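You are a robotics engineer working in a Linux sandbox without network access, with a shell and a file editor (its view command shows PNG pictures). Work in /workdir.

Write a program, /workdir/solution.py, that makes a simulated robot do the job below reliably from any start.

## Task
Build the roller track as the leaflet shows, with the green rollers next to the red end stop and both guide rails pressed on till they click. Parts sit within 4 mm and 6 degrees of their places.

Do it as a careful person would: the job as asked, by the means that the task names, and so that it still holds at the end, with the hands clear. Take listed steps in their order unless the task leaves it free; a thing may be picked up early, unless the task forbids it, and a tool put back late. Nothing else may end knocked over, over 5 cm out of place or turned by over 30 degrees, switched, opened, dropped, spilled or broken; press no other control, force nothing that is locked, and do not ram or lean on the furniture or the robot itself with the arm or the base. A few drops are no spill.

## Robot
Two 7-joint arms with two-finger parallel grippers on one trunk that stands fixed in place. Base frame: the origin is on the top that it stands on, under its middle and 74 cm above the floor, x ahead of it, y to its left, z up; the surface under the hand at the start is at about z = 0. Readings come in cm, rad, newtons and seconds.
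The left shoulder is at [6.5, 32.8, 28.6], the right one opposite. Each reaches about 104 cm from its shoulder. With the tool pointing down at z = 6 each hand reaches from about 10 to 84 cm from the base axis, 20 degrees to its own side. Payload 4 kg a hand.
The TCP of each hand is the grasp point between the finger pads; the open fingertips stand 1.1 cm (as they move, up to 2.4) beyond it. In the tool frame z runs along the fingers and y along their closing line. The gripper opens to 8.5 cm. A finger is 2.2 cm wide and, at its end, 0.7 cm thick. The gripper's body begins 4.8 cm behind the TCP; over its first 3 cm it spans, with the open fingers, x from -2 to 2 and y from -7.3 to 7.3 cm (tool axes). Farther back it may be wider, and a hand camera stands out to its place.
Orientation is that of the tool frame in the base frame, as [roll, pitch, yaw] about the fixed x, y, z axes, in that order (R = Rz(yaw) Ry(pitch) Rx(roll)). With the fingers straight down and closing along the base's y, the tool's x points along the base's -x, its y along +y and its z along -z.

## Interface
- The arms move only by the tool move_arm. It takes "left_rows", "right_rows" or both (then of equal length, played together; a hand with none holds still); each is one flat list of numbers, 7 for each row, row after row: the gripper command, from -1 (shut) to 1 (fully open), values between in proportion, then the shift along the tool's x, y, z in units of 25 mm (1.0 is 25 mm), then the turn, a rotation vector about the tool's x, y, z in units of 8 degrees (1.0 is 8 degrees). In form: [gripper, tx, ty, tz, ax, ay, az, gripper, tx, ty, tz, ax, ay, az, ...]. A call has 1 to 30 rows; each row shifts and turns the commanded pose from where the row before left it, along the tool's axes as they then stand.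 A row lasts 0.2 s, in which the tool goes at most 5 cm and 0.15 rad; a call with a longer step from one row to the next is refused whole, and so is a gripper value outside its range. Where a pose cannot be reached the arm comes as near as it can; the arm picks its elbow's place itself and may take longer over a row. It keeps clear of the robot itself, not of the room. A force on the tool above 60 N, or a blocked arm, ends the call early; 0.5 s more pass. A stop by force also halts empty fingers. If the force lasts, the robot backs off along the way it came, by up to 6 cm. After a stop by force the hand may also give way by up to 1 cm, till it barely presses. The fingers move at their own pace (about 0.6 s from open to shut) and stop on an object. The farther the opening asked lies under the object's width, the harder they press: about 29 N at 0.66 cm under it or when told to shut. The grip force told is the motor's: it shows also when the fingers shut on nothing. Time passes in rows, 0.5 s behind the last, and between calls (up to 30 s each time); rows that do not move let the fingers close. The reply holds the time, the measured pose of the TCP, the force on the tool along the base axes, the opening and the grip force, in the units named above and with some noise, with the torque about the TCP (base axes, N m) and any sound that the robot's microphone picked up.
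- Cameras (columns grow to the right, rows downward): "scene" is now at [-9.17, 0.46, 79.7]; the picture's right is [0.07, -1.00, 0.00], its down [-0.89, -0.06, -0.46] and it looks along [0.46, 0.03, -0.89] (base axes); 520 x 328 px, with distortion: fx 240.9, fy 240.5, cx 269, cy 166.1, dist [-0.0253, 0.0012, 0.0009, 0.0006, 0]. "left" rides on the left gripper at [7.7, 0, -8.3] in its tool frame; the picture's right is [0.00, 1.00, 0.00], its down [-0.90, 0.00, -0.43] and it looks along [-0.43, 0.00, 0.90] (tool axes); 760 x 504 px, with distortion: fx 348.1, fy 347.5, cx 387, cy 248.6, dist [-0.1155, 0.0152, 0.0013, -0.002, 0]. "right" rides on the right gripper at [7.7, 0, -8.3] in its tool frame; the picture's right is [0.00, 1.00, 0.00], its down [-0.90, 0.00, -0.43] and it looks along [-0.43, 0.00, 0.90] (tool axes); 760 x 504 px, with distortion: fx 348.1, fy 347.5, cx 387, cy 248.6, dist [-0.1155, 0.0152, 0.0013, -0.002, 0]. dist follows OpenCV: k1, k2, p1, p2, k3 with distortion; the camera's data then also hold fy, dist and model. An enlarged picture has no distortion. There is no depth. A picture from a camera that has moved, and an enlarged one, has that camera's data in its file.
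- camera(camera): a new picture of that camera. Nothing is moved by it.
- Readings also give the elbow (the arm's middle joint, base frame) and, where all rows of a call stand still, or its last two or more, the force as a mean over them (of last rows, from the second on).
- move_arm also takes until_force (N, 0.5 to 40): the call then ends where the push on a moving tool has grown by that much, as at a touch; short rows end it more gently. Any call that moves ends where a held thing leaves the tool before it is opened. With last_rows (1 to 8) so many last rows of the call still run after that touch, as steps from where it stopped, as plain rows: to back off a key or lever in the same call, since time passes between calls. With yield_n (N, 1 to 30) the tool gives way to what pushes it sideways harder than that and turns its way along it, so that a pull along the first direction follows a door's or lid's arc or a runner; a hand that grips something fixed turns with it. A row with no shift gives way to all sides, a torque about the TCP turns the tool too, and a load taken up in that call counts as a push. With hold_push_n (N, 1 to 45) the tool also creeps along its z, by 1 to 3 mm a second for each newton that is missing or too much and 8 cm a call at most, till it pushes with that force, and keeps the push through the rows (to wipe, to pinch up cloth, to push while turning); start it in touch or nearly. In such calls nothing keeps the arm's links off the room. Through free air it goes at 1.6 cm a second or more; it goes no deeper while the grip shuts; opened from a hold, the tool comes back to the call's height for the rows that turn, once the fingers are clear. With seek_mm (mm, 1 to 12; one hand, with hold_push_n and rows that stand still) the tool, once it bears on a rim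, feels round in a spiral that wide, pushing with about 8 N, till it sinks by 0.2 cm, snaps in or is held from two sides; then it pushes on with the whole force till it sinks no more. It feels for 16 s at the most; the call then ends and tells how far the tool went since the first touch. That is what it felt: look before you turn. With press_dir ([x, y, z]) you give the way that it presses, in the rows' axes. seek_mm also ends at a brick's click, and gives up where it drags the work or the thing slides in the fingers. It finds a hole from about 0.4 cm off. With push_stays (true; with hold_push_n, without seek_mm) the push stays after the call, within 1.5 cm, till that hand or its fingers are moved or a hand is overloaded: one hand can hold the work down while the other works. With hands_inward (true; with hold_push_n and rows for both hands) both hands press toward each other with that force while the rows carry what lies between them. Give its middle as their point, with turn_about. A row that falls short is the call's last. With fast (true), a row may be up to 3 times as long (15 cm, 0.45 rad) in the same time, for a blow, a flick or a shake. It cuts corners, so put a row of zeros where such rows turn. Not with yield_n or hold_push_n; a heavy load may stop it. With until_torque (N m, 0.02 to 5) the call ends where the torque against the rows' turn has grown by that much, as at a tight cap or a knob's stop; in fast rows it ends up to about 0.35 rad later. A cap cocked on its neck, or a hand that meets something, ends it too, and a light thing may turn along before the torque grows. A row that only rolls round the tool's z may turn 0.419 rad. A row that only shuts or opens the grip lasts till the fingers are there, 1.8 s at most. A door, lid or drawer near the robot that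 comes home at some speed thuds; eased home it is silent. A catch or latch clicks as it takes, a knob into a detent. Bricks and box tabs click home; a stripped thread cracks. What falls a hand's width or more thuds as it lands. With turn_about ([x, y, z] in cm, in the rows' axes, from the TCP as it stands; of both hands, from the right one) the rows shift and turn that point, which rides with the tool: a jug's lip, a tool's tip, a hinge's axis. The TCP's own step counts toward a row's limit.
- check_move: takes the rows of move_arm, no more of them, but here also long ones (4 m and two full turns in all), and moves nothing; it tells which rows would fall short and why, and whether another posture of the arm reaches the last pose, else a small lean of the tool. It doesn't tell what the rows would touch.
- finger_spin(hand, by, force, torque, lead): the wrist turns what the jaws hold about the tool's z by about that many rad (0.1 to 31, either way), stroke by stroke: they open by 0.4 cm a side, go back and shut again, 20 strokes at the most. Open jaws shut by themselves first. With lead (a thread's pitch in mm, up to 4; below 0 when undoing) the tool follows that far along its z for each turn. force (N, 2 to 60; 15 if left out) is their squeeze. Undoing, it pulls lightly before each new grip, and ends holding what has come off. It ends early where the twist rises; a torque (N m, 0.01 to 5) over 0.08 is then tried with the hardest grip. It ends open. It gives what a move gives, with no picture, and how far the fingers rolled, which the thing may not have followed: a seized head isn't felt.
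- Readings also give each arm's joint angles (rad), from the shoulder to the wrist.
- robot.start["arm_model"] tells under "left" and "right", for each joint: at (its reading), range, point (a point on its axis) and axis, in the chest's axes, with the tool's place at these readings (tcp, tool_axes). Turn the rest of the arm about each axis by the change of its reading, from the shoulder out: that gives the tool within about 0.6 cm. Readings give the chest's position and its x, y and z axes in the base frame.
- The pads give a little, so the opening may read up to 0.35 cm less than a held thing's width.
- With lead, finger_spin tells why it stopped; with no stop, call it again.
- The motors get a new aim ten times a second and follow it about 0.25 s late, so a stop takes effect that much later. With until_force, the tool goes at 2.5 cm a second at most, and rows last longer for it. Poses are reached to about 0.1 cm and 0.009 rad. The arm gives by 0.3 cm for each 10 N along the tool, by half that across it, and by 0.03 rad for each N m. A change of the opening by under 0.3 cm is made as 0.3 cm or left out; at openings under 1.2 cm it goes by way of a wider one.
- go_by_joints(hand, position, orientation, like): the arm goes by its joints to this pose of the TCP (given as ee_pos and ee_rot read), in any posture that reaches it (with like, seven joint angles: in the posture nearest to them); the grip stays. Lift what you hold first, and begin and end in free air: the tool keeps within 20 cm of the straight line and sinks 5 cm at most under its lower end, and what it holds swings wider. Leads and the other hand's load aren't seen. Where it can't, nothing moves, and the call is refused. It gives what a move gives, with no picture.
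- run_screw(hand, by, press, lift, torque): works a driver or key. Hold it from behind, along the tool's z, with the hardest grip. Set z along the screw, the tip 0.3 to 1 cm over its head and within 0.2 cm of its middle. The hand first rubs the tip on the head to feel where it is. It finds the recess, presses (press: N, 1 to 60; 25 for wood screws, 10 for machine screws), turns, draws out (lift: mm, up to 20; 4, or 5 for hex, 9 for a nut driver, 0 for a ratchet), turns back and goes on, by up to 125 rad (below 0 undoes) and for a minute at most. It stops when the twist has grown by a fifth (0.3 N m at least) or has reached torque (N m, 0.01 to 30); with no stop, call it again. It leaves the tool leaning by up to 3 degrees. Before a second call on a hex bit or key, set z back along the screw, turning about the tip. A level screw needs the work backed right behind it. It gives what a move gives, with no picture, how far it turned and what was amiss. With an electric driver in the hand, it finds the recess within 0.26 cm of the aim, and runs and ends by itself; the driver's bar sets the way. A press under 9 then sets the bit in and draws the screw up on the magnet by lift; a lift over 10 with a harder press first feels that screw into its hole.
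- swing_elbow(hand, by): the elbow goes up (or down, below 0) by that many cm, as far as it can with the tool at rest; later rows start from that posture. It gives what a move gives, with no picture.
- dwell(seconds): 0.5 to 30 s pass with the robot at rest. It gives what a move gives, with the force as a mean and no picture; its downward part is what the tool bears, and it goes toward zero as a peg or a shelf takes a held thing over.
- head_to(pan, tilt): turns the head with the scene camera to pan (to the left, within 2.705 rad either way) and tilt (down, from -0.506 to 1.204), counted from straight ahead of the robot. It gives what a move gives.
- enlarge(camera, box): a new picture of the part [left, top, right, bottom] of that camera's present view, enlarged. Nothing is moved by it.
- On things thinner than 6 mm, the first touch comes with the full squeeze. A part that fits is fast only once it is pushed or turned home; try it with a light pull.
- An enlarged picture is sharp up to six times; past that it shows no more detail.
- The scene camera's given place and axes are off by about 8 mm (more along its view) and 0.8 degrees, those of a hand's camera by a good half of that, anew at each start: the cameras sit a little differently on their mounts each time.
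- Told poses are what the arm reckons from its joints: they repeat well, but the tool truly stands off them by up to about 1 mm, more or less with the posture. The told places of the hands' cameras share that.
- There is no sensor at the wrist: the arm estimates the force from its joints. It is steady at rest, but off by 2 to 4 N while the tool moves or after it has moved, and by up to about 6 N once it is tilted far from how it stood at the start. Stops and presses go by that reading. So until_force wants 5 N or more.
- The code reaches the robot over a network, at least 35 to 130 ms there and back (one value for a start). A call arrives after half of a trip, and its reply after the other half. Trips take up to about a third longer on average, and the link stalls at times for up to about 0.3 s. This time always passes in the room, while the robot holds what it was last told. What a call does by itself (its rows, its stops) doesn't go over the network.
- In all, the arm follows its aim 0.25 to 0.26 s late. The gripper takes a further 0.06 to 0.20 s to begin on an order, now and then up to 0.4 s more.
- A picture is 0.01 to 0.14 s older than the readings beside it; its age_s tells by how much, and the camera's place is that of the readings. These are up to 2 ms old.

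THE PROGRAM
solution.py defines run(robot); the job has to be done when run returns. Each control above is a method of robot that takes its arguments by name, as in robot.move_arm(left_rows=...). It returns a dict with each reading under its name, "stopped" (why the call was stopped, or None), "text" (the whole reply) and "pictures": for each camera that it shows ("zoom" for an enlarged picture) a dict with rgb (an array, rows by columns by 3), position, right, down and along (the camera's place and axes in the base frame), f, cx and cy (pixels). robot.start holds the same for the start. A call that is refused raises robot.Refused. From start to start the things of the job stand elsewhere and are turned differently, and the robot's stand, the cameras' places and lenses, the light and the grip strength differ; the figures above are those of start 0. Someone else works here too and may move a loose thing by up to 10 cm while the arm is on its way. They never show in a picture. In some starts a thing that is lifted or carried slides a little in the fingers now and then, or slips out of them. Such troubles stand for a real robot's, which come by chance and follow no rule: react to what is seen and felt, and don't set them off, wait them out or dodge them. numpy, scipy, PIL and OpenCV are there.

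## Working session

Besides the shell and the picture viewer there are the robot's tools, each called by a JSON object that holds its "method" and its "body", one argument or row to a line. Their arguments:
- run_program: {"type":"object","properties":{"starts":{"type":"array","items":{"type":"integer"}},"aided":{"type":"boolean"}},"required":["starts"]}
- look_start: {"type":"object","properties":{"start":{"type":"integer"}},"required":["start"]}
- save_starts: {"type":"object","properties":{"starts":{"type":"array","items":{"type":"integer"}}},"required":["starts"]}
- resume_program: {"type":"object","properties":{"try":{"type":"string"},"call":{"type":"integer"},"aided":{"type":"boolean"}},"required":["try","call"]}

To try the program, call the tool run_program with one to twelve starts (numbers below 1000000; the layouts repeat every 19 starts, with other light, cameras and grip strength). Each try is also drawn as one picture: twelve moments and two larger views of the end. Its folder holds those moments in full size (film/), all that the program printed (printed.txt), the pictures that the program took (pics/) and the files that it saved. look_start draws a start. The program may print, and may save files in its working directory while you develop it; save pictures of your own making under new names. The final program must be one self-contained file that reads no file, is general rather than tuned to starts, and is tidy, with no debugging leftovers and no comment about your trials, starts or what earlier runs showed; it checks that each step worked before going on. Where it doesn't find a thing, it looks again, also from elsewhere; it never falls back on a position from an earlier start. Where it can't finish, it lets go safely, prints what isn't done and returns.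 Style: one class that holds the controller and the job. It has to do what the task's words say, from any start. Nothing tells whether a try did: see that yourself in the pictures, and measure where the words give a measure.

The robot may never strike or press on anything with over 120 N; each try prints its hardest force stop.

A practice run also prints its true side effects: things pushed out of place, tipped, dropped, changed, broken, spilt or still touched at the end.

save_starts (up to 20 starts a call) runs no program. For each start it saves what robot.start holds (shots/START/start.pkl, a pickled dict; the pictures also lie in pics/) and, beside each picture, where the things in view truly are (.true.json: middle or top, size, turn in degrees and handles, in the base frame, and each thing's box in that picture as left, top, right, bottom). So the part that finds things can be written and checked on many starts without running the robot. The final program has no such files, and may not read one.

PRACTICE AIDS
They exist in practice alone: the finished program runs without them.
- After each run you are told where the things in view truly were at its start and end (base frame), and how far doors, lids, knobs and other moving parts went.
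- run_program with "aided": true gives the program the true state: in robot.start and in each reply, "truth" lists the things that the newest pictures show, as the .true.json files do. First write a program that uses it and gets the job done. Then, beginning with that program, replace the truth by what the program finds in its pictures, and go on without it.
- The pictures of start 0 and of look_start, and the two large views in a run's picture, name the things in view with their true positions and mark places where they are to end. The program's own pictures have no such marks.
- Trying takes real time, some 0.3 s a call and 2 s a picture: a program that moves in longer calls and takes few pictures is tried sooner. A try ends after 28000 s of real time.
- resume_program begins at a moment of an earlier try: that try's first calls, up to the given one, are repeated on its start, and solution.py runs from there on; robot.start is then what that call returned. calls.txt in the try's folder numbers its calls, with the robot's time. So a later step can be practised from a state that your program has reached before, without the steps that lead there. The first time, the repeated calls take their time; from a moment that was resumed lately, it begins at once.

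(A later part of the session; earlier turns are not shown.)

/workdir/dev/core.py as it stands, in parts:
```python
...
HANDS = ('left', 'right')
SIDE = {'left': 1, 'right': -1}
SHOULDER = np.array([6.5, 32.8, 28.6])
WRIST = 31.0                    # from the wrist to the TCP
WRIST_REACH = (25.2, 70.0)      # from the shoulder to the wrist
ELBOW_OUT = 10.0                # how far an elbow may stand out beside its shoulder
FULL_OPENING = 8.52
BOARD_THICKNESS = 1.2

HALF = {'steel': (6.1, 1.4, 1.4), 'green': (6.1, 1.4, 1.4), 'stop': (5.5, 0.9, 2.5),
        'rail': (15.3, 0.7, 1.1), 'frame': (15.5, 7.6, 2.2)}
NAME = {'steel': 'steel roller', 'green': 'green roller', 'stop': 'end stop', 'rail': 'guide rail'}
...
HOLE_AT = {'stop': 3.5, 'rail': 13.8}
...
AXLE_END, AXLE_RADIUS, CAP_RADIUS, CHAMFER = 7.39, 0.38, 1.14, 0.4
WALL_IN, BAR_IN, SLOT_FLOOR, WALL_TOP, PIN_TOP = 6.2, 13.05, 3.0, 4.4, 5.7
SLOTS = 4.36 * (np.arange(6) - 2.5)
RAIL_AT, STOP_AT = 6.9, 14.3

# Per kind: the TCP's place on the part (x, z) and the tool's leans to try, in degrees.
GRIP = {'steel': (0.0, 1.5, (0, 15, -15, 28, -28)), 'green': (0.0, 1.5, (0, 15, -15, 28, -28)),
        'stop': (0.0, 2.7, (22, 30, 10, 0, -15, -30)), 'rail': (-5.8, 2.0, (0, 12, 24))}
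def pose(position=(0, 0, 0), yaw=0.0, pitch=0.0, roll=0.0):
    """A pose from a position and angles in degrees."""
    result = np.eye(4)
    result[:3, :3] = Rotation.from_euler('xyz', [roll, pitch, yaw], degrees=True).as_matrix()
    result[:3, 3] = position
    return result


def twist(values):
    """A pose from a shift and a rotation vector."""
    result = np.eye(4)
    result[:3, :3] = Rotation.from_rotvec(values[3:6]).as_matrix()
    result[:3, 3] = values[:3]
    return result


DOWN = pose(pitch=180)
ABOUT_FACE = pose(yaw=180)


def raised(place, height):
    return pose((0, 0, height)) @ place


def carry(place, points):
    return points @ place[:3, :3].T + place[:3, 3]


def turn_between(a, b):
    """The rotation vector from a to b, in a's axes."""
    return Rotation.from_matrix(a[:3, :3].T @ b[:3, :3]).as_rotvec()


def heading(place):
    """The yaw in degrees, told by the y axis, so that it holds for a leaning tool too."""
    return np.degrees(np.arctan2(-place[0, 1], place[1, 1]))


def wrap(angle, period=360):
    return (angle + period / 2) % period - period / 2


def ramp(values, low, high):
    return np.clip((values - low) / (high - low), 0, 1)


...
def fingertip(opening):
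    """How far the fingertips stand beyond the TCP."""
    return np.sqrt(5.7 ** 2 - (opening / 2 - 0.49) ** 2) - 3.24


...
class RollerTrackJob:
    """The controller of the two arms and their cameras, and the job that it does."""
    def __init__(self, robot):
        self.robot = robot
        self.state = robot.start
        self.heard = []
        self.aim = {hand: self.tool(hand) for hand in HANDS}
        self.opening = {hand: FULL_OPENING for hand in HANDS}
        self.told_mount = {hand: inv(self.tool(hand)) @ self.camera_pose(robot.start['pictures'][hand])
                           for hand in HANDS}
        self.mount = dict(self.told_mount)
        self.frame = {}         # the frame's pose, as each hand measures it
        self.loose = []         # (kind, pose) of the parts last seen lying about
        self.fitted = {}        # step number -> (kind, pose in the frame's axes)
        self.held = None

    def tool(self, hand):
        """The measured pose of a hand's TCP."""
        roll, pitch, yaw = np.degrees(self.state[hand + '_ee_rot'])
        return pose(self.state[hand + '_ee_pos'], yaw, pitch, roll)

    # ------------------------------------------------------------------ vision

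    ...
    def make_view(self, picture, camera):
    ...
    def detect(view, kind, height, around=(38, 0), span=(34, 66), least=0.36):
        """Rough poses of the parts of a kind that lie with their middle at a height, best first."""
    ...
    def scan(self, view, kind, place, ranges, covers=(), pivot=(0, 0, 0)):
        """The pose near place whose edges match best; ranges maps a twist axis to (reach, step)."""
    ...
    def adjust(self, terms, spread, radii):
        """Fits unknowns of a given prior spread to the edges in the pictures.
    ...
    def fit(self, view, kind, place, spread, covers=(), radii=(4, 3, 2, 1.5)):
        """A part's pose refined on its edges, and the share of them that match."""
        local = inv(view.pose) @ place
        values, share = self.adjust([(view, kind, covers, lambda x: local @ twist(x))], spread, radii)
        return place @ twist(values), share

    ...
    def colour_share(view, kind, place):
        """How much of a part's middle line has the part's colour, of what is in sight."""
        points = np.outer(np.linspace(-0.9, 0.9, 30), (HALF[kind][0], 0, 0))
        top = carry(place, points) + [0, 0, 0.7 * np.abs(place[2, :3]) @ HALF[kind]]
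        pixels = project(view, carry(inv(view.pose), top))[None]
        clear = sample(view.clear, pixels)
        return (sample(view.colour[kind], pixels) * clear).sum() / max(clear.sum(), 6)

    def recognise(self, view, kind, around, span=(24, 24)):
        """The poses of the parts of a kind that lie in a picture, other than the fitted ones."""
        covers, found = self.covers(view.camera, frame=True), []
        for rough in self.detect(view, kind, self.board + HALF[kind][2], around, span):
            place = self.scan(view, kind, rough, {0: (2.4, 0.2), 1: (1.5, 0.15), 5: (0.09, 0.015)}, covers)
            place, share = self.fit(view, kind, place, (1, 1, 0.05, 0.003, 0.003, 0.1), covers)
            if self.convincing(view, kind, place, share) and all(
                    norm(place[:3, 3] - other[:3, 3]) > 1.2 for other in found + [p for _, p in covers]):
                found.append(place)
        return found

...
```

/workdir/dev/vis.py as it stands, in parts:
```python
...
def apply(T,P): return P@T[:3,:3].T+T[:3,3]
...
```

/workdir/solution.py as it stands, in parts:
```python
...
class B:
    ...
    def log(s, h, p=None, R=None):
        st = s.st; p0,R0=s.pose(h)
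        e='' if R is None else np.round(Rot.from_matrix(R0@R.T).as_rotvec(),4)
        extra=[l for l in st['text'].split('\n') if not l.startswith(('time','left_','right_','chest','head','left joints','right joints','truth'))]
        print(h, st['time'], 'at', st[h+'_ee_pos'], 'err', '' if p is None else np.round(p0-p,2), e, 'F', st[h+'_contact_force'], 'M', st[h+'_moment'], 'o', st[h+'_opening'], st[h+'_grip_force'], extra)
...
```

```bash
cd /workdir/dev; python - <<'E'
s=open('core.py').read()
s=s[:s.index("    def recognise(self")]
s=s.replace("""BOARD_THICKNESS = 1.2
""","""BOARD_THICKNESS = 1.2
TRANSIT = 15.0                  # an empty hand travels with its TCP at least this high
TOUCH = 7.0                     # N
""")
s=s.replace("""RAIL_AT, STOP_AT = 6.9, 14.3
""","""RAIL_AT, STOP_AT = 6.9, 14.3
AXLE_HEIGHT, STOP_TOP = 3.37, 8.0
""")
s=s.replace('''def raised(place, height):''','''# The leaflet's steps: the kind of part and its seat in the frame's axes.
STEPS = ([('steel', pose((x, 0, AXLE_HEIGHT), 90)) for x in SLOTS[:4]]
         + [('green', pose((x, 0, AXLE_HEIGHT), 90)) for x in SLOTS[4:]]
         + [('stop', pose((STOP_AT, 0, SLOT_FLOOR + HALF['stop'][2]), 90))]
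         + [('rail', pose((0, y, WALL_TOP + HALF['rail'][2]))) for y in (RAIL_AT, -RAIL_AT)])
# How far above its seat a part first meets the frame or a pin.
ENTRY = {'steel': 2.6, 'green': 2.6, 'stop': PIN_TOP - SLOT_FLOOR, 'rail': PIN_TOP - WALL_TOP}


def raised(place, height):''')
s=s.replace("ABOUT_FACE = pose(yaw=180)\n\n\n# The leaflet","ABOUT_FACE = pose(yaw=180)\nEITHER_WAY = (np.eye(4), ABOUT_FACE)\n\n# The leaflet")
s=s.replace('''def ramp(values''','''def wrist_of(hand, tool):
    """The wrist's place as seen from its shoulder, and its bearing in degrees."""
    wrist = tool[:3, 3] - WRIST * tool[:3, 2] - SHOULDER * [1, SIDE[hand], 1]
    return wrist, np.degrees(np.arctan2(wrist[1], wrist[0]))


def strain(hand, tool):
    """How awkward a pose of the tool is for an arm; over 100 where it is out of reach."""
    wrist, bearing = wrist_of(hand, tool)
    roll = abs(wrap(heading(tool) - bearing - 180))
    out_of_reach = not WRIST_REACH[0] < norm(wrist) < WRIST_REACH[1] or roll > 162
    camera_outward = max(tool[0, 0], 0) * ramp(tool[0, 3], 25, 45)
    return 100 * out_of_reach + roll / 40 + abs(norm(wrist) - 42) / 10 + 30 * camera_outward


def ramp(values''')
s=s.replace("WRIST_REACH = (25.2, 70.0)","WRIST_REACH = (25.6, 69.0)")
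s=s.replace('''        self.held = None

    def tool(self, hand):
        """The measured pose of a hand's TCP."""
        roll, pitch, yaw = np.degrees(self.state[hand + '_ee_rot'])
        return pose(self.state[hand + '_ee_pos'], yaw, pitch, roll)

''','''        self.clicked = set()    # the steps whose rail has clicked
        self.held = None        # hand, kind, pose in the tool's axes and origin of the part in the fingers
        self.parked = set()

    # ------------------------------------------------------------------ motion

    def call(self, control, **arguments):
        self.state = getattr(self.robot, control)(**arguments)
        self.heard += re.findall(r'heard: (.*)', self.state['text'])

    def tool(self, hand):
        """The measured pose of a hand's TCP."""
        roll, pitch, yaw = np.degrees(self.state[hand + '_ee_rot'])
        return pose(self.state[hand + '_ee_pos'], yaw, pitch, roll)

    def move(self, hand, target, step=4.0, rest=0, **options):
        """Moves straight to target and rests there for some rows; gives why it was stopped, or None."""
        start = self.aim[hand]
        shift, turn = start[:3, :3].T @ (target[:3, 3] - start[:3, 3]), turn_between(start, target)
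        count = int(max(1, np.ceil(norm(shift) / step), np.ceil(norm(turn) / 0.13)))
        grip = 2 * self.opening[hand] / FULL_OPENING - 1
        rows = [[grip, *Rotation.from_rotvec(-turn * row / count).apply(shift) / count / 2.5,
                 *turn / count / np.radians(8)] for row in range(count)] + [[grip] + [0] * 6] * rest
        for first in range(0, len(rows), 30):
            self.call('move_arm', **{hand + '_rows': np.ravel(rows[first:first + 30]).tolist()}, **options)
            if self.state['stopped']:
                self.aim[hand] = self.tool(hand)
                if norm(turn) < 1e-6:
                    self.aim[hand][:3, :3] = start[:3, :3]
                return self.state['stopped']
        self.aim[hand] = target
        return None

    def go(self, hand, target, **options):
        """A move that has to arrive."""
        stopped = self.move(hand, target, **options)
        if stopped:
            raise RuntimeError(f'the {hand} hand was stopped: {stopped}')

    def set_opening(self, hand, opening):
        self.opening[hand] = opening
        self.move(hand, self.aim[hand])

    def settle(self, hand, target, point=(0, 0, 0)):
        """Goes to target and corrects what the arm misses by, at a point of the tool."""
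        point = np.array(point, float)
        self.go(hand, target)
        for _ in range(4):
            tool = self.tool(hand)
            turn = turn_between(tool, target)
            miss = carry(target, point) - carry(tool, point)
            if norm(turn) > 0.011 or abs(turn[2]) > 0.0055 or norm(miss) > 0.3:
                self.aim[hand] = tool
                self.go(hand, target)
            elif norm(miss[:2]) > 0.06:
                self.go(hand, pose(miss) @ self.aim[hand])
            else:
                return
        if norm(self.tool(hand)[:3, 3] - target[:3, 3]) > 0.5:
            raise RuntimeError(f'the {hand} hand does not reach its pose')

    def lift(self, hand, height):
        """Straight up till the TCP is at least this high."""
        if self.aim[hand][2, 3] < height - 0.1:
            self.go(hand, raised(self.aim[hand], height - self.aim[hand][2, 3]))

    def lower(self, hand, depth, step=0.4):
        """Straight down, ending at a touch; gives whether it touched."""
        return bool(self.move(hand, raised(self.aim[hand], -depth), step=step, until_force=TOUCH))

    def travel(self, hand, target):
        """Goes through free air, with the elbow kept in and the wrist turning the way that is open."""
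        start = self.aim[hand]
        bearings = wrist_of(hand, start)[1], wrist_of(hand, target)[1]
        last_joint = 180 - SIDE[hand] * np.degrees(self.state[hand + '_joint angles'][6])
        roll = last_joint + wrap(heading(start) - bearings[0] - last_joint)
        swing = (heading(target) - bearings[1]) % 360 - roll + bearings[1] - bearings[0]
        shift = target[:3, 3] - start[:3, 3]
        level = pose(yaw=-heading(start)) @ start
        lean = turn_between(level, pose(yaw=-heading(target)) @ target)
        count = int(max(1, np.ceil(norm(shift) / 12), np.ceil(abs(swing) / 60)))
        for share in np.arange(1, count + 1) / count:
            if SIDE[hand] * self.state[hand + '_elbow'][1] > SHOULDER[1] + ELBOW_OUT:
                self.call('swing_elbow', hand=hand, by=25)
            stage = pose(yaw=heading(start) + share * swing) @ level @ twist(np.r_[0, 0, 0, share * lean])
            stage[:3, 3] = start[:3, 3] + share * shift
            self.go(hand, stage)

    def park(self, hand):
        if hand not in self.parked:
            self.lift(hand, TRANSIT + 3)
            self.travel(hand, pose((35, 43 * SIDE[hand], 31), 90 * SIDE[hand]) @ DOWN)
            self.parked.add(hand)

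    def visit(self, hand, target):
        """Takes an empty hand over everything to target, with the other hand out of the way."""
        self.park(HANDS[1 - HANDS.index(hand)])
        self.parked.discard(hand)
        self.lift(hand, TRANSIT)
        self.travel(hand, raised(target, max(TRANSIT - target[2, 3], 0)))
        if target[2, 3] < TRANSIT and self.move(hand, target, step=1.0, until_force=TOUCH + 3):
            raise RuntimeError(f'something is in the way of the {hand} hand')

''')
s+='''    def covers(self, hand, frame=False):
        """The fitted parts, and the frame if asked, as things that can hide an edge."""
        things = [(kind, self.frame[hand] @ seat) for kind, seat in self.fitted.values()]
        return things + [('frame', self.frame[hand])] * frame

    def convincing(self, view, kind, place, share):
        return share > 0.55 and self.colour_share(view, kind, place) > 0.5

    # ------------------------------------------------------------------ finding things

    def find_frame(self):
        """The frame's rough pose, from the head's camera."""
        view = self.make_view(self.robot.start['pictures']['scene'], 'scene')
        for pan, tilt in ((0, 1.05), (0.5, 1.0), (-0.5, 1.0), (0, 0.7), (None, None)):
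            found = self.detect(view, 'frame', BOARD_THICKNESS + SLOT_FLOOR)
            if found:
                return raised(found[0], -SLOT_FLOOR)
            if pan is not None:
                for hand in HANDS:
                    self.park(hand)
                self.call('head_to', pan=pan, tilt=tilt)
                view = self.look('scene')
        raise RuntimeError('the frame is not to be seen')

    def calibrate(self, hand, rough):
        """Measures the frame, and how the hand's camera sits on its mount, from several sides."""
        views, frame = [], None
        yaw = wrist_of(hand, pose(rough[:3, 3]) @ DOWN)[1] + 180
        for turn, lean, roll, height in ((-90, 0, 0, 22), (-90, 22, 0, 15), (0, 0, 15, 16), (0, 0, -15, 16),
                                         (90, -15, 0, 15), (90, 0, 0, 21)):
            place = pose(rough[:3, 3] + [0, 0, height], yaw + SIDE[hand] * turn, lean, roll)
            self.visit(hand, place @ DOWN)
            views.append(self.look(hand))
            if frame is None:
                frame = self.glimpse_frame(views[-1], rough)
        if frame is None:
            raise RuntimeError(f'the {hand} camera does not find the frame')
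        fits = []
        for guess in (frame, frame @ ABOUT_FACE):
            terms = [(view, 'frame', (), lambda x, mount=view.tool @ self.told_mount[hand], guess=guess:
                      inv(mount @ twist(x[:6])) @ guess @ twist(x[6:])) for view in views]
            values, share = self.adjust(terms, (0.4, 0.4, 0.6, 0.01, 0.01, 0.01, 1, 1, 0.3, 0.002, 0.002, 0.03),
                                        (14, 12, 8, 5, 3, 2, 1.5))
            fits.append((share, self.told_mount[hand] @ twist(values[:6]), guess @ twist(values[6:])))
        share, self.mount[hand], self.frame[hand] = max(fits, key=lambda fit: fit[0])
        if share < 0.55:
            raise RuntimeError(f'the {hand} camera does not measure the frame well')

    def glimpse_frame(self, view, rough):
        """The level frame near its rough pose in one picture, or None."""
        for place in self.detect(view, 'frame', rough[2, 3] + SLOT_FLOOR, rough[:2, 3], (10, 10), least=0.1)[:1]:
            place = self.scan(view, 'frame', raised(place, -SLOT_FLOOR),
                              {0: (2.7, 0.3), 1: (1.8, 0.2), 2: (0.8, 0.8), 5: (0.07, 0.0175)})
            place, share = self.fit(view, 'frame', place, (1, 1, 1, 0.03, 0.03, 0.1), radii=(8, 6, 4, 3, 2))
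            if share > 0.55:
                return pose((*place[:2, 3], rough[2, 3]), heading(place))
        return None

    def trace(self, view, kind, place, reach=1.0):
        """A part that lies level near place, and whether it is truly there."""
        covers = self.covers(view.camera, frame=True)
        place = self.scan(view, kind, place, {0: (1.6 * reach, 0.15), 1: (reach, 0.12), 5: (0.06 * reach, 0.012)},
                          covers)
        place, share = self.fit(view, kind, place, (1, 1, 0.05, 0.003, 0.003, 0.1), covers)
        return place, self.convincing(view, kind, place, share)

    def survey(self, view):
        """Adds the loose parts that a hand's picture shows to those that are known."""
        frame = self.frame[view.camera]
        for kind in {kind for step, (kind, _) in enumerate(STEPS) if step not in self.fitted}:
            for rough in self.detect(view, kind, frame[2, 3] + HALF[kind][2], view.tool[:2, 3], (22, 22)):
                place, there = self.trace(view, kind, rough, 1.5)
                inside = np.abs(carry(inv(frame), place[:3, 3])[:2]) < np.add(HALF['frame'][:2], 0.5)
                if there and not inside.all():
                    self.forget(place)
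                    self.loose.append((kind, place))

    def forget(self, place):
        self.loose = [(kind, other) for kind, other in self.loose if norm(other[:3, 3] - place[:3, 3]) > 1.2]

    def search(self, kind):
        """Looks for a loose part: where the head's camera suggests one, then all over the work place."""
        for hand in HANDS:
            self.park(hand)
        frame = self.frame['left']
        hints = [place[:2, 3] for place in self.detect(self.look('scene'), kind, frame[2, 3] + HALF[kind][2])
                 if (np.abs(carry(inv(frame), place[:3, 3])[:2]) > np.add(HALF['frame'][:2], 2)).any()]
        for x, y in hints[:3] + [(x, y) for x in (34, 22) for y in (42, 24, 6, -12, -30, -45)]:
            hand = 'left' if y > frame[1, 3] - 5 else 'right'
            self.visit(hand, pose((np.clip(x, 22, 40), np.clip(y, -45, 42), 23), 90 * SIDE[hand]) @ DOWN)
            self.survey(self.look(hand))
            if any(other == kind for other, _ in self.loose):
                return
        raise LookupError(f'no loose {NAME[kind]} is to be found')

    # ------------------------------------------------------------------ handling parts

    def plan(self, kind, seat):
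        """The easiest way to bring a part to a seat: the hand, the part, the grip on it and the seat."""
        if not any(other == kind for other, _ in self.loose):
            self.search(kind)
        along, above, leans = GRIP[kind]
        ways = []
        for (other, place), hand, lean, pick_turn, seat_turn in itertools.product(
                self.loose, HANDS, leans, EITHER_WAY, EITHER_WAY):
            if other == kind:
                grip = pose((along, 0, above), pitch=lean) @ DOWN
                across = SIDE[hand] * (place[1, 3] - self.frame[hand][1, 3]) < 0
                cost = (strain(hand, place @ pick_turn @ grip) + strain(hand, self.frame[hand] @ seat @ seat_turn @ grip)
                        + 3 * leans.index(lean) + 12 * across + 5 * (hand in self.parked))
                ways.append((cost, hand, place @ pick_turn, grip, seat @ seat_turn))
        cost, *way = min(ways, key=lambda way: way[0])
        if cost > 100:
            self.loose = [(other, place) for other, place in self.loose if other != kind]
            raise RuntimeError(f'the {NAME[kind]} lies out of reach')
        return way

    def still_there(self, hand, kind, place, reach):
        """The pose of the part that the hand is about to take."""
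        view = self.look(hand)
        seen, there = self.trace(view, kind, place, reach)
        if not there:
            self.lift(hand, TRANSIT + 6)
            self.survey(self.look(hand))
            raise RuntimeError(f'the {NAME[kind]} is not where it was')
        return seen

    def take(self, hand, kind, place, grip):
        """Picks up the part that was seen at place."""
        self.forget(place)
        self.visit(hand, raised(place @ grip, 7.5))
        self.set_opening(hand, 2 * HALF[kind][1] + 1.4)
        place = self.still_there(hand, kind, place, 1.0)
        self.settle(hand, raised(place @ grip, 7.5))
        touched = self.lower(hand, 7.5, step=0.5)
        place = self.still_there(hand, kind, place, 0.5)
        if touched or norm((inv(self.tool(hand)) @ place @ grip)[:3, 3]) > 0.5:
            self.loose.append((kind, place))
            raise RuntimeError(f'the fingers do not get round the {NAME[kind]}')
        self.set_opening(hand, 0.0)
        self.held = SimpleNamespace(hand=hand, kind=kind, place=inv(self.tool(hand)) @ place, origin=place)
        self.check_grip()

    def check_grip(self):
        held = self.held
        if abs(self.state[held.hand + '_opening'] - 2 * HALF[held.kind][1] + 0.1) > 0.35:
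            self.held = None
            raise RuntimeError(f'the {NAME[held.kind]} is not in the fingers')

    def measure_held(self):
        """Measures how the part sits in the fingers and where the frame stands, in one picture."""
        self.check_grip()
        held = self.held
        view = self.look(held.hand)
        place = self.scan(view, held.kind, view.tool @ held.place, {0: (2.0, 0.1), 2: (1.0, 0.2), 4: (0.21, 0.0175)},
                          pivot=inv(held.place)[:3, 3])
        place, share = self.fit(view, held.kind, place, (2, 0.1, 2, 0.005, 0.5, 0.01))
        if not self.convincing(view, held.kind, place, share):
            raise RuntimeError(f'it is not clear how the {NAME[held.kind]} sits in the fingers')
        held.place = inv(view.tool) @ place
        self.refit_frame(view, [(held.kind, place)])

    def refit_frame(self, view, covers=()):
        frame, share = self.fit(view, 'frame', self.frame[view.camera], (0.3, 0.3, 0.05, 0.001, 0.001, 0.01),
                                self.covers(view.camera) + list(covers), radii=(5, 3, 2, 1.5))
        if share > 0.4:
            self.frame[view.camera] = frame

    def misfit(self, hand, kind, place, seat):
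        """How far the ends of a part lie beside and above their places."""
        ends = np.outer((-1, 1), (HOLE_AT.get(kind, AXLE_END), 0, 0))
        offsets = carry(place, ends) - carry(self.frame[hand] @ seat, ends)
        return norm(offsets[:, :2], axis=1).max(), offsets[:, 2].max()

    def insert(self, seat):
        """Carries the held part over its seat and lowers it in."""
        held = self.held
        hand, kind = held.hand, held.kind
        hover = ENTRY[kind] + 0.7

        def over_seat(height):
            return raised(self.frame[hand] @ seat, height) @ inv(held.place)

        clear = max(hover + 1.5, 6.5 * ('stop' in [other for other, _ in self.loose]) + 1.2 + HALF[kind][2] - seat[2, 3],
                    4.0 if kind == 'rail' else 0)
        self.lift(hand, over_seat(clear)[2, 3])
        self.check_grip()
        self.travel(hand, over_seat(clear))
        self.measure_held()
        for shift in ((0, 0), (0, 0), (0.12, 0), (-0.12, 0), (0, 0.12), (0, -0.12)):
            for _ in range(4):
                target = over_seat(hover)
                self.settle(hand, pose((*shift, 0)) @ target, held.place[:3, 3])
                self.measure_held()
                if self.misfit(hand, kind, raised(target @ held.place, -hover), seat)[0] < 0.08:
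                    break
            self.lower(hand, hover + 0.6, step=0.25)
            self.measure_held()
            beside, above = self.misfit(hand, kind, self.tool(hand) @ held.place, seat)
            if beside < 0.4 and above < 0.7:
                return
            self.lift(hand, over_seat(hover)[2, 3])
        raise RuntimeError(f'the {NAME[kind]} does not go into its seat')

    def let_go(self):
        held, self.held = self.held, None
        self.set_opening(held.hand, 2 * HALF[held.kind][1] + 0.7)
        self.lift(held.hand, TRANSIT)

    def is_seated(self, view, kind, seat):
        """Whether a picture shows a part of the kind in a seat."""
        hand = view.camera
        covers = [(other, place) for other, place in self.covers(hand)
                  if norm(place[:3, 3] - (self.frame[hand] @ seat)[:3, 3]) > 0.1]
        place, share = self.fit(view, kind, self.frame[hand] @ seat, (0.3, 0.3, 0.2, 0.005, 0.02, 0.02), covers)
        beside, above = self.misfit(hand, kind, place, seat)
        return self.convincing(view, kind, place, share) and beside < 0.4 and above < 0.6

    def put_back(self):
        """Sets the held part down where it was taken from."""
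        held = self.held
        down = held.origin @ inv(held.place)
        self.lift(held.hand, TRANSIT)
        self.travel(held.hand, raised(down, TRANSIT - down[2, 3]))
        self.lower(held.hand, TRANSIT - down[2, 3] + 0.5)
        self.let_go()
        self.loose.append((held.kind, held.origin))

    # ------------------------------------------------------------------ the job

    def fit_part(self, step):
        kind, seat = STEPS[step]
        hand, place, grip, turned_seat = self.plan(kind, seat)
        self.take(hand, kind, place, grip)
        self.insert(turned_seat)
        self.let_go()
        if not self.is_seated(self.look(hand), kind, seat):
            raise RuntimeError(f'the {NAME[kind]} is not in its seat')
        self.fitted[step] = (kind, seat)

    def press_rail(self, step):
        """Presses on a rail's middle with shut fingers till it clicks."""
        tips = pose((0, 0, HALF['rail'][2] + fingertip(0))) @ DOWN
        _, hand, top = min(((strain(hand, top) + 5 * (hand in self.parked), hand, top) for hand in HANDS
                            for top in (self.frame[hand] @ STEPS[step][1] @ turn @ tips for turn in EITHER_WAY)),
                           key=lambda way: way[0])
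        self.visit(hand, raised(top, 5))
        self.set_opening(hand, 0.0)
        for depth in (1.8, 2.3):
            self.settle(hand, raised(top, 1.5))
            self.heard.clear()
            self.lower(hand, 2.0, step=0.25)
            if self.tool(hand)[2, 3] > top[2, 3] + 0.5:
                del self.fitted[step]
                raise RuntimeError('the guide rail stands on a pin')
            self.move(hand, raised(self.aim[hand], -depth), step=0.25, rest=4)
            self.lift(hand, top[2, 3] + 1.5)
            if any('snap' in sound or 'click' in sound for sound in self.heard):
                self.clicked.add(step)
                self.lift(hand, TRANSIT)
                return
        raise RuntimeError('the guide rail does not click')

    def recover(self):
        """Empties the fingers and gets the hands clear of the work."""
        if self.held:
            try:
                self.check_grip()
                self.put_back()
            except (RuntimeError, self.robot.Refused) as problem:
                print(problem)
                if self.held:
                    self.let_go()
        for hand in HANDS:
            if self.opening[hand] == 0 and self.state[hand + '_opening'] > 0.3:
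                self.set_opening(hand, min(self.state[hand + '_opening'] + 0.8, FULL_OPENING))
            self.lift(hand, TRANSIT)

    def attempt(self, action, *arguments, tries=6):
        """Does something, and tries it anew after a setback."""
        for _ in range(tries):
            try:
                return action(*arguments)
            except (RuntimeError, self.robot.Refused) as problem:
                print('Setback:', problem)
                self.recover()
        raise LookupError('it has been tried too often')

    def do_step(self, step):
        if step not in self.fitted:
            self.fit_part(step)
        if STEPS[step][0] == 'rail':
            self.press_rail(step)

    def inspect(self):
        """Looks the track over and forgets the parts that are not in their seats."""
        hand = 'right'
        self.visit(hand, self.frame[hand] @ pose((0, 0, 21), -90) @ DOWN)
        self.set_opening(hand, FULL_OPENING)
        view = self.look(hand)
        self.refit_frame(view)
        self.fitted = {step: part for step, part in self.fitted.items() if self.is_seated(view, *part)}

    def run(self):
        try:
            rough = self.attempt(self.find_frame, tries=2)
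            for hand in HANDS:
                self.attempt(self.calibrate, hand, rough, tries=3)
            for step in range(len(STEPS)):
                self.attempt(self.do_step, step)
            self.attempt(self.inspect, tries=2)
        except (LookupError, RuntimeError, self.robot.Refused) as problem:
            print('Stopping:', problem)
        for hand in HANDS:
            self.park(hand)
        missing = [f'{NAME[kind]} of step {step + 1}' for step, (kind, _) in enumerate(STEPS)
                   if step not in self.fitted or kind == 'rail' and step not in self.clicked]
        print('Not done: ' + ', '.join(missing) if missing else 'The roller track is built.')


def run(robot):
    RollerTrackJob(robot).run()
'''
s=s.replace("AXLE_HEIGHT, STOP_TOP = 3.37, 8.0","AXLE_HEIGHT = 3.37")
open('core.py','w').write(s)
E
cat > wrap.py <<'E'


# ---- practice logging ----
import pickle as _pk, time as _tm, traceback as _tb
def _show(p):
    return '(%.2f %.2f %.2f | %.1f %.1f %.1f)' % (*p[:3,3], *Rotation.from_matrix(p[:3,:3]).as_euler('xyz',degrees=True))
class _Dev(RollerTrackJob):
    n=0; pics=0; log=[]
    def call(self, control, **a):
        super().call(control, **a); self.n+=1
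        st=self.state; h=a.get('hand') or ('left' if 'left_rows' in a else 'right')
        extra=[l[:200] for l in st['text'].split('\n') if not l.startswith(('time','left_','right_','chest','head pan','left joints','right joints','truth'))]
        extra=[('TOUCH' if 'changed by as much' in l else l) for l in extra]
        if extra or control!='move_arm' or 'until_force' in a or VERBOSE:
            print(f'  [{self.n}] t={st["time"]} {control} {h} {_show(self.tool(h)@DOWN)} F{st[h+"_contact_force"]} o={st[h+"_opening"]} g={st[h+"_grip_force"]} elb={st[h+"_elbow"][1]}',*extra)
        self.maxelb=max(getattr(self,'maxelb',0),st['left_elbow'][1] if self.n>3 else 0)
    def look(self, camera):
        v=super().look(camera); self.n+=1; self.pics+=1
        self.log.append(dict(n=self.n,camera=camera,state={k:x for k,x in self.state.items() if k!='pictures'},mount=dict(self.mount),told=self.told_mount,frame=dict(self.frame),fitted=dict(self.fitted),held=None if self.held is None else dict(vars(self.held)),loose=list(self.loose)))
        print(f'  [{self.n}] PIC {self.pics} {camera}', _show(v.tool@DOWN) if camera in HANDS else '')
        return v
    def convincing(self, view, kind, place, share):
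        r=super().convincing(view, kind, place, share)
        if share>0.3 or not self.quiet: print(f'      {kind} {_show(place)} share {share:.2f} col {self.colour_share(view,kind,place):.2f} {"ok" if r else "NO"}')
        return r
    quiet=False
    def survey(self,*a,**k):
        self.quiet=True
        try: return super().survey(*a,**k)
        finally: self.quiet=False; print('    loose',[(k,_show(p)) for k,p in self.loose])
    def calibrate(self,hand,rough):
        super().calibrate(hand,rough); print('CAL',hand,_show(inv(self.told_mount[hand])@self.mount[hand]),_show(self.frame[hand]))
    def measure_held(self,*a,**k):
        r=super().measure_held(*a,**k); print('      inhand',_show(inv(self.held.place)@DOWN),'frame',_show(self.frame[self.held.hand])); return r
    def misfit(self,*a):
        r=super().misfit(*a); print('      misfit %.2f %.2f'%r); return r
    def do_step(self,step):
        print('STEP',step,STEPS[step][0],'t',self.state['time']); return super().do_step(step)
    def take(self,hand,kind,place,grip):
        print('  take',hand,kind,_show(place),'grip',_show(grip@DOWN)); return super().take(hand,kind,place,grip)
VERBOSE=False
def run(robot):
    j=_Dev(robot); t0=_tm.process_time()
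    try: j.run()
    except Exception: _tb.print_exc(); print(_tb.format_exc())
    _pk.dump(j.log,open('log.pkl','wb'))
    print('calls',j.n,'pics',j.pics,'t',j.state['time'],'cpu',round(_tm.process_time()-t0),'maxelb',j.maxelb)
E
cat core.py wrap.py > ../solution.py; python -c "import ast;ast.parse(open('../solution.py').read())"
```

```text
(no output)
```

{"method": "run_program", "body": {
  "starts": [0]
}}

```text
start 0: the program ran to its end; ended at 188 s after 137 calls; force stops 0; side effects: none; picture: runs/009_start0/film.png
truly, at the start (base frame, cm): steel roller middle [32.5, 35.0, 2.6], turned 0.0 degrees; steel roller middle [44.5, 35.0, 2.6], turned 0.0 degrees; steel roller middle [32.5, -29.5, 2.6], turned 0.0 degrees; steel roller middle [44.5, -29.5, 2.6], turned 0.0 degrees; green brake roller middle [38.5, 35.0, 2.6], turned 0.0 degrees; green brake roller middle [38.5, -29.5, 2.6], turned 0.0 degrees; end stop middle [26.5, 35.0, 3.7], turned 0.0 degrees; guide rail middle [33.5, -14.5, 2.3], turned 0.0 degrees; guide rail middle [33.5, -18.9, 2.3], turned 0.0 degrees; track frame middle [32.5, 15.0, 4.1], turned 0.0 degrees; leaflet middle [59.9, 8.0, 13.3], turned -90.0 degrees; brown work board middle [32.5, 5.0, 0.9], turned -90.0 degrees
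truly, at the end (base frame, cm): steel roller middle [32.5, 35.0, 2.6], turned 0.0 degrees; steel roller middle [41.1, 41.6, 2.6], turned 10.0 degrees; steel roller middle [32.5, -29.5, 2.6], turned 0.0 degrees; steel roller middle [44.5, -29.5, 2.6], turned 0.0 degrees; green brake roller middle [38.5, 35.0, 2.6], turned 0.0 degrees; green brake roller middle [38.5, -29.5, 2.6], turned 0.0 degrees; end stop middle [26.5, 35.0, 3.7], turned 0.0 degrees; guide rail middle [33.5, -14.5, 2.3], turned 0.0 degrees; guide rail middle [33.5, -18.9, 2.3], turned 0.0 degrees; orange t-shirt middle [60.2, -33.3, 4.0], its own corners (two of the hem, then the upper outer ends) [[55.8, -34.0, 0.6], [60.3, -34.0, 0.5], [65.8, -40.9, 0.5], [58.6, -22.3, 0.5]], the middle of its top edge [64.8, -31.6, 0.6], 19% lying open; track frame middle [32.5, 15.0, 4.1], turned 0.0 degrees; white clothes tub middle [60.3, -32.5, 3.8], turned -89.0 degrees; bundle of card pads middle [60.6, 57.0, 1.4], turned -87.0 degrees
1 TOUCH
  [108] PIC 23 left (41.26 41.31 6.16 | -0.2 -15.3 -79.1)
      steel (41.18 41.41 2.50 | 0.0 -0.2 -79.4) share 0.91 col 0.97 ok
Setback: the fingers do not get round the steel roller
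STEP 0 steel t 153.5
  take left steel (41.18 41.41 2.50 | 0.0 -0.2 -79.4) grip (0.00 0.00 1.50 | 0.0 -15.0 0.0)
  [110] t=154.9 swing_elbow left (41.12 41.42 14.99 | -0.1 -15.2 -79.1) F[-0.2, 0.9, -0.6] o=4.15 g=0.1 elb=41.98 left hand out of reach, approached as far as the arm can: row 1
  [112] t=157.7 move_arm left (41.21 41.50 11.47 | -0.1 -15.2 -79.1) F[-0.3, 0.5, 0.8] o=4.15 g=0.0 elb=45.51
  [114] PIC 24 left (41.28 41.49 11.46 | -0.1 -15.3 -79.1)
      steel (41.16 41.42 2.47 | 0.0 -0.2 -79.4) share 0.96 col 0.99 ok
  [117] t=163.4 move_arm left (41.07 41.33 6.16 | -0.3 -15.3 -79.6) F[0.8, 1.5, 2.5] o=4.15 g=0.2 elb=50.19 TOUCH
  [118] PIC 25 left (41.16 41.33 6.15 | -0.2 -15.3 -79.6)
      steel (41.17 41.43 2.50 | 0.0 -0.2 -79.3) share 0.94 col 0.97 ok
Setback: the fingers do not get round the steel roller
STEP 0 steel t 164.8
  take left steel (41.17 41.43 2.50 | 0.0 -0.2 -79.3) grip (0.00 0.00 1.50 | 0.0 -15.0 0.0)
  [120] t=166.3 swing_elbow left (41.15 41.40 14.98 | -0.1 -15.2 -79.6) F[0.0, 1.5, 0.8] o=4.15 g=0.1 elb=42.12 left hand out of reach, approached as far as the arm can: row 1
  [122] t=169.1 move_arm left (41.20 41.51 11.46 | -0.2 -15.3 -79.7) F[0.8, 0.9, 0.2] o=4.15 g=0.0 elb=45.9
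  [124] PIC 26 left (41.27 41.51 11.47 | -0.1 -15.3 -79.6)
      steel (41.17 41.43 2.47 | 0.0 -0.2 -79.4) share 0.97 col 0.99 ok
  [128] t=175.6 move_arm left (41.13 41.41 6.16 | -0.3 -15.3 -79.6) F[0.3, 2.4, 2.0] o=4.15 g=0.3 elb=49.7 TOUCH
  [129] PIC 27 left (41.20 41.37 6.12 | -0.2 -15.3 -79.6)
      steel (41.16 41.42 2.49 | 0.0 -0.2 -79.4) share 0.97 col 0.98 ok
Setback: the fingers do not get round the steel roller
Stopping: it has been tried too often
  [132] t=178.7 swing_elbow left (41.16 41.35 17.97 | -0.2 -15.3 -79.6) F[0.5, 0.6, -0.4] o=4.15 g=0.0 elb=43.81 left hand out of reach, approached as far as the arm can: row 1
  [134] t=182.1 swing_elbow left (39.69 41.81 21.24 | 0.2 -11.7 -127.2) F[0.9, 0.5, -0.8] o=4.15 g=0.2 elb=41.31 left hand out of reach, approached as far as the arm can: row 1
Not done: steel roller of step 1, steel roller of step 2, steel roller of step 3, steel roller of step 4, green roller of step 5, green roller of step 6, end stop of step 7, guide rail of step 8, guide rail of step 9
calls 137 pics 27 t 188.1 cpu 10 maxelb 53.59
```

```bash
cd /workdir; cut -c1-210 runs/009_start0/printed.txt | head -110; ls runs/009_start0/pics | head -12
```

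```text
  [5] t=8.5 swing_elbow left (36.29 28.28 35.11 | 0.0 -0.0 -0.0) F[0.3, 1.3, -0.8] o=8.52 g=0.0 elb=40.81 left hand out of reach, approached as far as the arm can: row 1
  [8] PIC 1 left (31.31 13.50 23.17 | 0.2 -0.2 52.1)
  [10] PIC 2 left (31.24 13.51 16.18 | -0.1 21.9 51.8)
  [13] PIC 3 left (31.33 13.47 17.21 | 15.1 0.3 142.2)
  [15] PIC 4 left (31.31 13.41 17.25 | -14.6 -0.1 142.1)
  [18] PIC 5 left (31.41 13.47 16.21 | 0.1 -15.1 -127.9)
  [20] PIC 6 left (31.37 13.43 22.21 | 0.2 -0.2 -127.8)
CAL left (-0.10 0.08 -0.18 | -0.2 0.0 -0.1) (32.47 14.90 0.98 | 0.0 -0.0 0.2)
  [29] PIC 7 right (31.27 13.47 23.22 | -0.1 -0.1 -28.0)
  [31] PIC 8 right (31.37 13.39 16.26 | -0.2 21.8 -28.2)
  [34] PIC 9 right (31.21 13.36 17.24 | 14.8 0.1 -118.2)
  [36] PIC 10 right (31.26 13.38 17.22 | -15.0 0.0 -118.5)
  [39] PIC 11 right (31.19 13.44 16.21 | -0.1 -15.2 151.8)
  [41] PIC 12 right (31.25 13.48 22.22 | -0.1 -0.1 151.7)
CAL right (0.06 -0.39 -0.62 | -0.4 -0.4 0.0) (32.39 14.99 1.06 | 0.0 0.0 -0.0)
STEP 0 steel t 54.9
  [47] PIC 13 scene 
  [50] PIC 14 left (39.92 33.50 22.99 | 0.1 0.0 90.1)
      steel (44.55 35.00 2.39 | -0.0 -0.0 90.3) share 0.83 col 1.00 ok
      steel (32.53 34.96 2.38 | 0.0 -0.0 90.3) share 0.72 col 1.00 ok
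      steel (51.13 23.42 2.38 | 0.0 0.0 90.3) share 0.42 col 1.00 NO
      stop (26.49 34.85 3.46 | 0.0 0.0 90.2) share 0.96 col 1.00 ok
      green (38.55 34.98 2.39 | 0.0 0.0 90.2) share 0.87 col 1.00 ok
    loose [('steel', '(44.55 35.00 2.39 | -0.0 -0.0 90.3)'), ('steel', '(32.53 34.96 2.38 | 0.0 -0.0 90.3)'), ('stop', '(26.49 34.85 3.46 | 0.0 0.0 90.2)'), ('green', '(38.55 34.98 2.39 | 0.0 0.0 90.2)')]
  take left steel (44.55 35.00 2.39 | 0.0 0.0 -89.7) grip (0.00 0.00 1.50 | 0.0 -15.0 0.0)
  [54] t=75.0 swing_elbow left (43.41 34.62 17.03 | -0.2 -11.4 -134.6) F[0.8, 0.6, -0.3] o=8.52 g=0.1 elb=40.21 left hand out of reach, approached as far as the arm can: row 1
  [56] t=79.0 move_arm left (44.52 34.97 11.47 | -0.2 -15.0 -89.8) F[2.1, 0.9, 1.0] o=8.52 g=0.1 elb=45.19
  [58] PIC 15 left (44.61 34.94 11.44 | -0.1 -15.1 -89.9)
      steel (44.54 34.78 2.37 | -0.0 0.1 -89.8) share 0.92 col 0.99 ok
  [60] t=85.0 move_arm left (44.57 34.78 3.93 | -0.2 -15.0 -89.9) F[0.9, 0.5, 1.7] o=4.2 g=0.0 elb=47.7
  [61] PIC 16 left (44.66 34.76 3.91 | -0.1 -15.1 -89.9)
      steel (44.54 34.78 2.42 | 0.0 0.2 -89.7) share 0.89 col 1.00 ok
  [64] t=88.9 swing_elbow left (44.53 34.74 11.70 | -0.1 -15.0 -89.9) F[0.3, 0.7, -0.7] o=2.71 g=28.4 elb=42.71 left hand out of reach, approached as far as the arm can: row 1
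  [66] t=92.7 swing_elbow left (38.86 29.82 11.74 | -0.1 -15.0 -134.8) F[-0.4, 0.8, -1.1] o=2.71 g=29.1 elb=36.0 left hand out of reach, approached as far as the arm can: row 1
  [69] t=98.5 move_arm left (23.81 16.60 11.76 | -0.4 -14.7 106.5) F[0.2, -1.1, -1.9] o=2.71 g=28.6 elb=34.5 left hand out of reach, approached as far as the arm can: row 5 (row 5: joint 1 at its end (1 is at t
  [70] PIC 17 left (23.81 16.48 11.69 | -0.3 -14.7 106.4)
      steel (23.90 16.46 10.19 | -0.1 0.8 106.5) share 0.83 col 1.00 ok
      inhand (0.03 0.08 1.50 | -0.2 -15.5 -0.1) frame (32.54 14.97 0.97 | 0.0 -0.0 0.2)
  [71] t=99.7 move_arm left (23.89 16.58 11.45 | -0.4 -14.7 106.5) F[-0.5, -1.7, -2.2] o=2.71 g=28.7 elb=34.49 left hand out of reach, approached as far as the arm can: row 1 (row 1: joint 1 at its end (1 is at
  [72] t=100.5 move_arm left (23.90 16.51 11.40 | -0.4 -14.3 106.5) F[-0.3, -0.6, -2.4] o=2.71 g=29.3 elb=34.61 left hand out of reach, approached as far as the arm can: row 1 (row 1: joint 1 at its end (1 is a
  [73] t=101.2 move_arm left (23.97 16.52 11.34 | -0.3 -14.2 106.0) F[-1.0, 0.0, -2.9] o=2.71 g=28.8 elb=34.6 left hand out of reach, approached as far as the arm can: row 1 (row 1: joint 1 at its end (1 is at 
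  [74] t=102.0 move_arm left (24.04 16.43 11.42 | -0.4 -14.2 106.0) F[-0.3, -0.3, -2.7] o=2.71 g=28.6 elb=34.5 left hand out of reach, approached as far as the arm can: row 1 (row 1: joint 1 at its end (1 is at
  [75] t=102.8 move_arm left (23.99 16.46 11.34 | -0.3 -13.7 105.5) F[0.6, -1.1, -3.5] o=2.71 g=28.3 elb=34.81 left hand out of reach, approached as far as the arm can: row 1 (row 1: joint 1 at its end (1 is at
Setback: the left hand does not reach its pose
  [78] t=108.7 swing_elbow left (28.15 22.90 17.09 | 0.8 -14.3 150.0) F[1.2, -0.4, -2.9] o=2.71 g=28.7 elb=33.1 left hand out of reach, approached as far as the arm can: row 1
  [82] t=121.0 move_arm left (40.97 41.55 6.08 | 0.1 -17.1 -74.6) F[0.5, 0.4, 0.8] o=2.71 g=28.8 elb=50.71 TOUCH
STEP 0 steel t 123.2
  take left steel (44.54 34.78 2.42 | 0.0 0.2 -89.7) grip (0.00 0.00 1.50 | 0.0 -15.0 0.0)
  [85] t=124.8 swing_elbow left (40.82 41.82 15.05 | 0.2 -17.1 -74.7) F[-1.1, 0.1, 0.7] o=3.43 g=0.0 elb=41.6 left hand out of reach, approached as far as the arm can: row 1
  [87] t=127.8 move_arm left (46.09 36.16 11.67 | 0.1 -16.6 -74.0) F[1.6, 0.8, 1.3] o=3.43 g=0.0 elb=45.31
  [89] PIC 18 left (46.13 36.16 11.62 | 0.2 -16.6 -74.1)
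      steel (44.18 35.79 2.43 | -0.0 0.2 -90.1) share 0.00 col 0.01 NO
  [91] PIC 19 left (46.08 36.38 21.23 | 0.3 -16.6 -74.0)
      steel (32.56 34.69 2.38 | 0.0 0.0 90.2) share 0.81 col 1.00 ok
      steel (41.17 41.23 2.38 | -0.0 -0.0 100.7) share 0.68 col 1.00 ok
      steel (51.52 23.32 2.37 | -0.0 -0.0 86.0) share 0.48 col 1.00 NO
      steel (53.98 25.20 2.38 | -0.0 0.0 143.5) share 0.41 col 0.87 NO
      stop (26.52 34.72 3.47 | -0.0 0.0 90.1) share 1.00 col 0.66 ok
      green (38.57 34.71 2.38 | -0.0 -0.0 90.3) share 0.79 col 1.00 ok
    loose [('steel', '(32.56 34.69 2.38 | 0.0 0.0 90.2)'), ('steel', '(41.17 41.23 2.38 | -0.0 -0.0 100.7)'), ('stop', '(26.52 34.72 3.47 | -0.0 0.0 90.1)'), ('green', '(38.57 34.71 2.38 | -0.0 -0.0 90.3)')]
Setback: the steel roller is not where it was
STEP 0 steel t 130.2
  take left steel (41.17 41.23 2.38 | 0.0 0.0 -79.3) grip (0.00 0.00 1.50 | 0.0 -15.0 0.0)
  [93] t=135.4 move_arm left (41.11 41.44 11.39 | -0.2 -16.7 -64.0) F[-0.2, 1.0, 1.3] o=4.15 g=0.1 elb=47.3
  [95] PIC 20 left (41.19 41.45 11.39 | -0.1 -16.7 -64.0)
      steel (41.16 41.42 2.43 | 0.0 -0.1 -79.1) share 0.94 col 0.99 ok
  [98] t=141.7 move_arm left (41.18 41.40 6.15 | -0.3 -15.2 -79.1) F[0.8, 1.4, 1.6] o=4.15 g=0.3 elb=50.7 TOUCH
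  [99] PIC 21 left (41.25 41.36 6.10 | -0.2 -15.3 -79.1)
      steel (41.15 41.42 2.46 | 0.0 -0.2 -79.3) share 0.94 col 0.98 ok
Setback: the fingers do not get round the steel roller
STEP 0 steel t 143.1
  take left steel (41.15 41.42 2.46 | 0.0 -0.2 -79.3) grip (0.00 0.00 1.50 | 0.0 -15.0 0.0)
  [101] t=144.4 swing_elbow left (41.18 41.41 15.00 | -0.1 -15.2 -79.1) F[0.6, 0.3, 0.1] o=4.15 g=0.0 elb=43.18 left hand out of reach, approached as far as the arm can: row 1
  [103] t=147.2 move_arm left (41.13 41.43 11.50 | -0.2 -15.3 -79.1) F[-0.1, 0.3, 1.5] o=4.15 g=0.0 elb=47.09
  [105] PIC 22 left (41.22 41.43 11.49 | -0.1 -15.3 -79.1)
      steel (41.17 41.42 2.47 | 0.0 -0.1 -79.3) share 0.95 col 1.00 ok
  [107] t=152.1 move_arm left (41.18 41.34 6.18 | -0.3 -15.2 -79.1) F[0.9, 1.5, 1.9] o=4.15 g=0.6 elb=50.01 TOUCH
  [108] PIC 23 left (41.26 41.31 6.16 | -0.2 -15.3 -79.1)
      steel (41.18 41.41 2.50 | 0.0 -0.2 -79.4) share 0.91 col 0.97 ok
Setback: the fingers do not get round the steel roller
STEP 0 steel t 153.5
  take left steel (41.18 41.41 2.50 | 0.0 -0.2 -79.4) grip (0.00 0.00 1.50 | 0.0 -15.0 0.0)
  [110] t=154.9 swing_elbow left (41.12 41.42 14.99 | -0.1 -15.2 -79.1) F[-0.2, 0.9, -0.6] o=4.15 g=0.1 elb=41.98 left hand out of reach, approached as far as the arm can: row 1
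  [112] t=157.7 move_arm left (41.21 41.50 11.47 | -0.1 -15.2 -79.1) F[-0.3, 0.5, 0.8] o=4.15 g=0.0 elb=45.51
  [114] PIC 24 left (41.28 41.49 11.46 | -0.1 -15.3 -79.1)
      steel (41.16 41.42 2.47 | 0.0 -0.2 -79.4) share 0.96 col 0.99 ok
  [117] t=163.4 move_arm left (41.07 41.33 6.16 | -0.3 -15.3 -79.6) F[0.8, 1.5, 2.5] o=4.15 g=0.2 elb=50.19 TOUCH
  [118] PIC 25 left (41.16 41.33 6.15 | -0.2 -15.3 -79.6)
      steel (41.17 41.43 2.50 | 0.0 -0.2 -79.3) share 0.94 col 0.97 ok
Setback: the fingers do not get round the steel roller
STEP 0 steel t 164.8
  take left steel (41.17 41.43 2.50 | 0.0 -0.2 -79.3) grip (0.00 0.00 1.50 | 0.0 -15.0 0.0)
  [120] t=166.3 swing_elbow left (41.15 41.40 14.98 | -0.1 -15.2 -79.6) F[0.0, 1.5, 0.8] o=4.15 g=0.1 elb=42.12 left hand out of reach, approached as far as the arm can: row 1
  [122] t=169.1 move_arm left (41.20 41.51 11.46 | -0.2 -15.3 -79.7) F[0.8, 0.9, 0.2] o=4.15 g=0.0 elb=45.9
  [124] PIC 26 left (41.27 41.51 11.47 | -0.1 -15.3 -79.6)
      steel (41.17 41.43 2.47 | 0.0 -0.2 -79.4) share 0.97 col 0.99 ok
  [128] t=175.6 move_arm left (41.13 41.41 6.16 | -0.3 -15.3 -79.6) F[0.3, 2.4, 2.0] o=4.15 g=0.3 elb=49.7 TOUCH
  [129] PIC 27 left (41.20 41.37 6.12 | -0.2 -15.3 -79.6)
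      steel (41.16 41.42 2.49 | 0.0 -0.2 -79.4) share 0.97 col 0.98 ok
Setback: the fingers do not get round the steel roller
Stopping: it has been tried too often
  [132] t=178.7 swing_elbow left (41.16 41.35 17.97 | -0.2 -15.3 -79.6) F[0.5, 0.6, -0.4] o=4.15 g=0.0 elb=43.81 left hand out of reach, approached as far as the arm can: row 1
  [134] t=182.1 swing_elbow left (39.69 41.81 21.24 | 0.2 -11.7 -127.2) F[0.9, 0.5, -0.8] o=4.15 g=0.2 elb=41.31 left hand out of reach, approached as far as the arm can: row 1
Not done: steel roller of step 1, steel roller of step 2, steel roller of step 3, steel roller of step 4, green roller of step 5, green roller of step 6, end stop of step 7, guide rail of step 8, guide rail of 
calls 137 pics 27 t 188.1 cpu 10 maxelb 53.59
000_left.json
000_left.png
000_right.json
000_right.png
000_scene.json
000_scene.png
010_left.json
010_left.png
012_left.json
012_left.png
016_left.json
016_left.png
```

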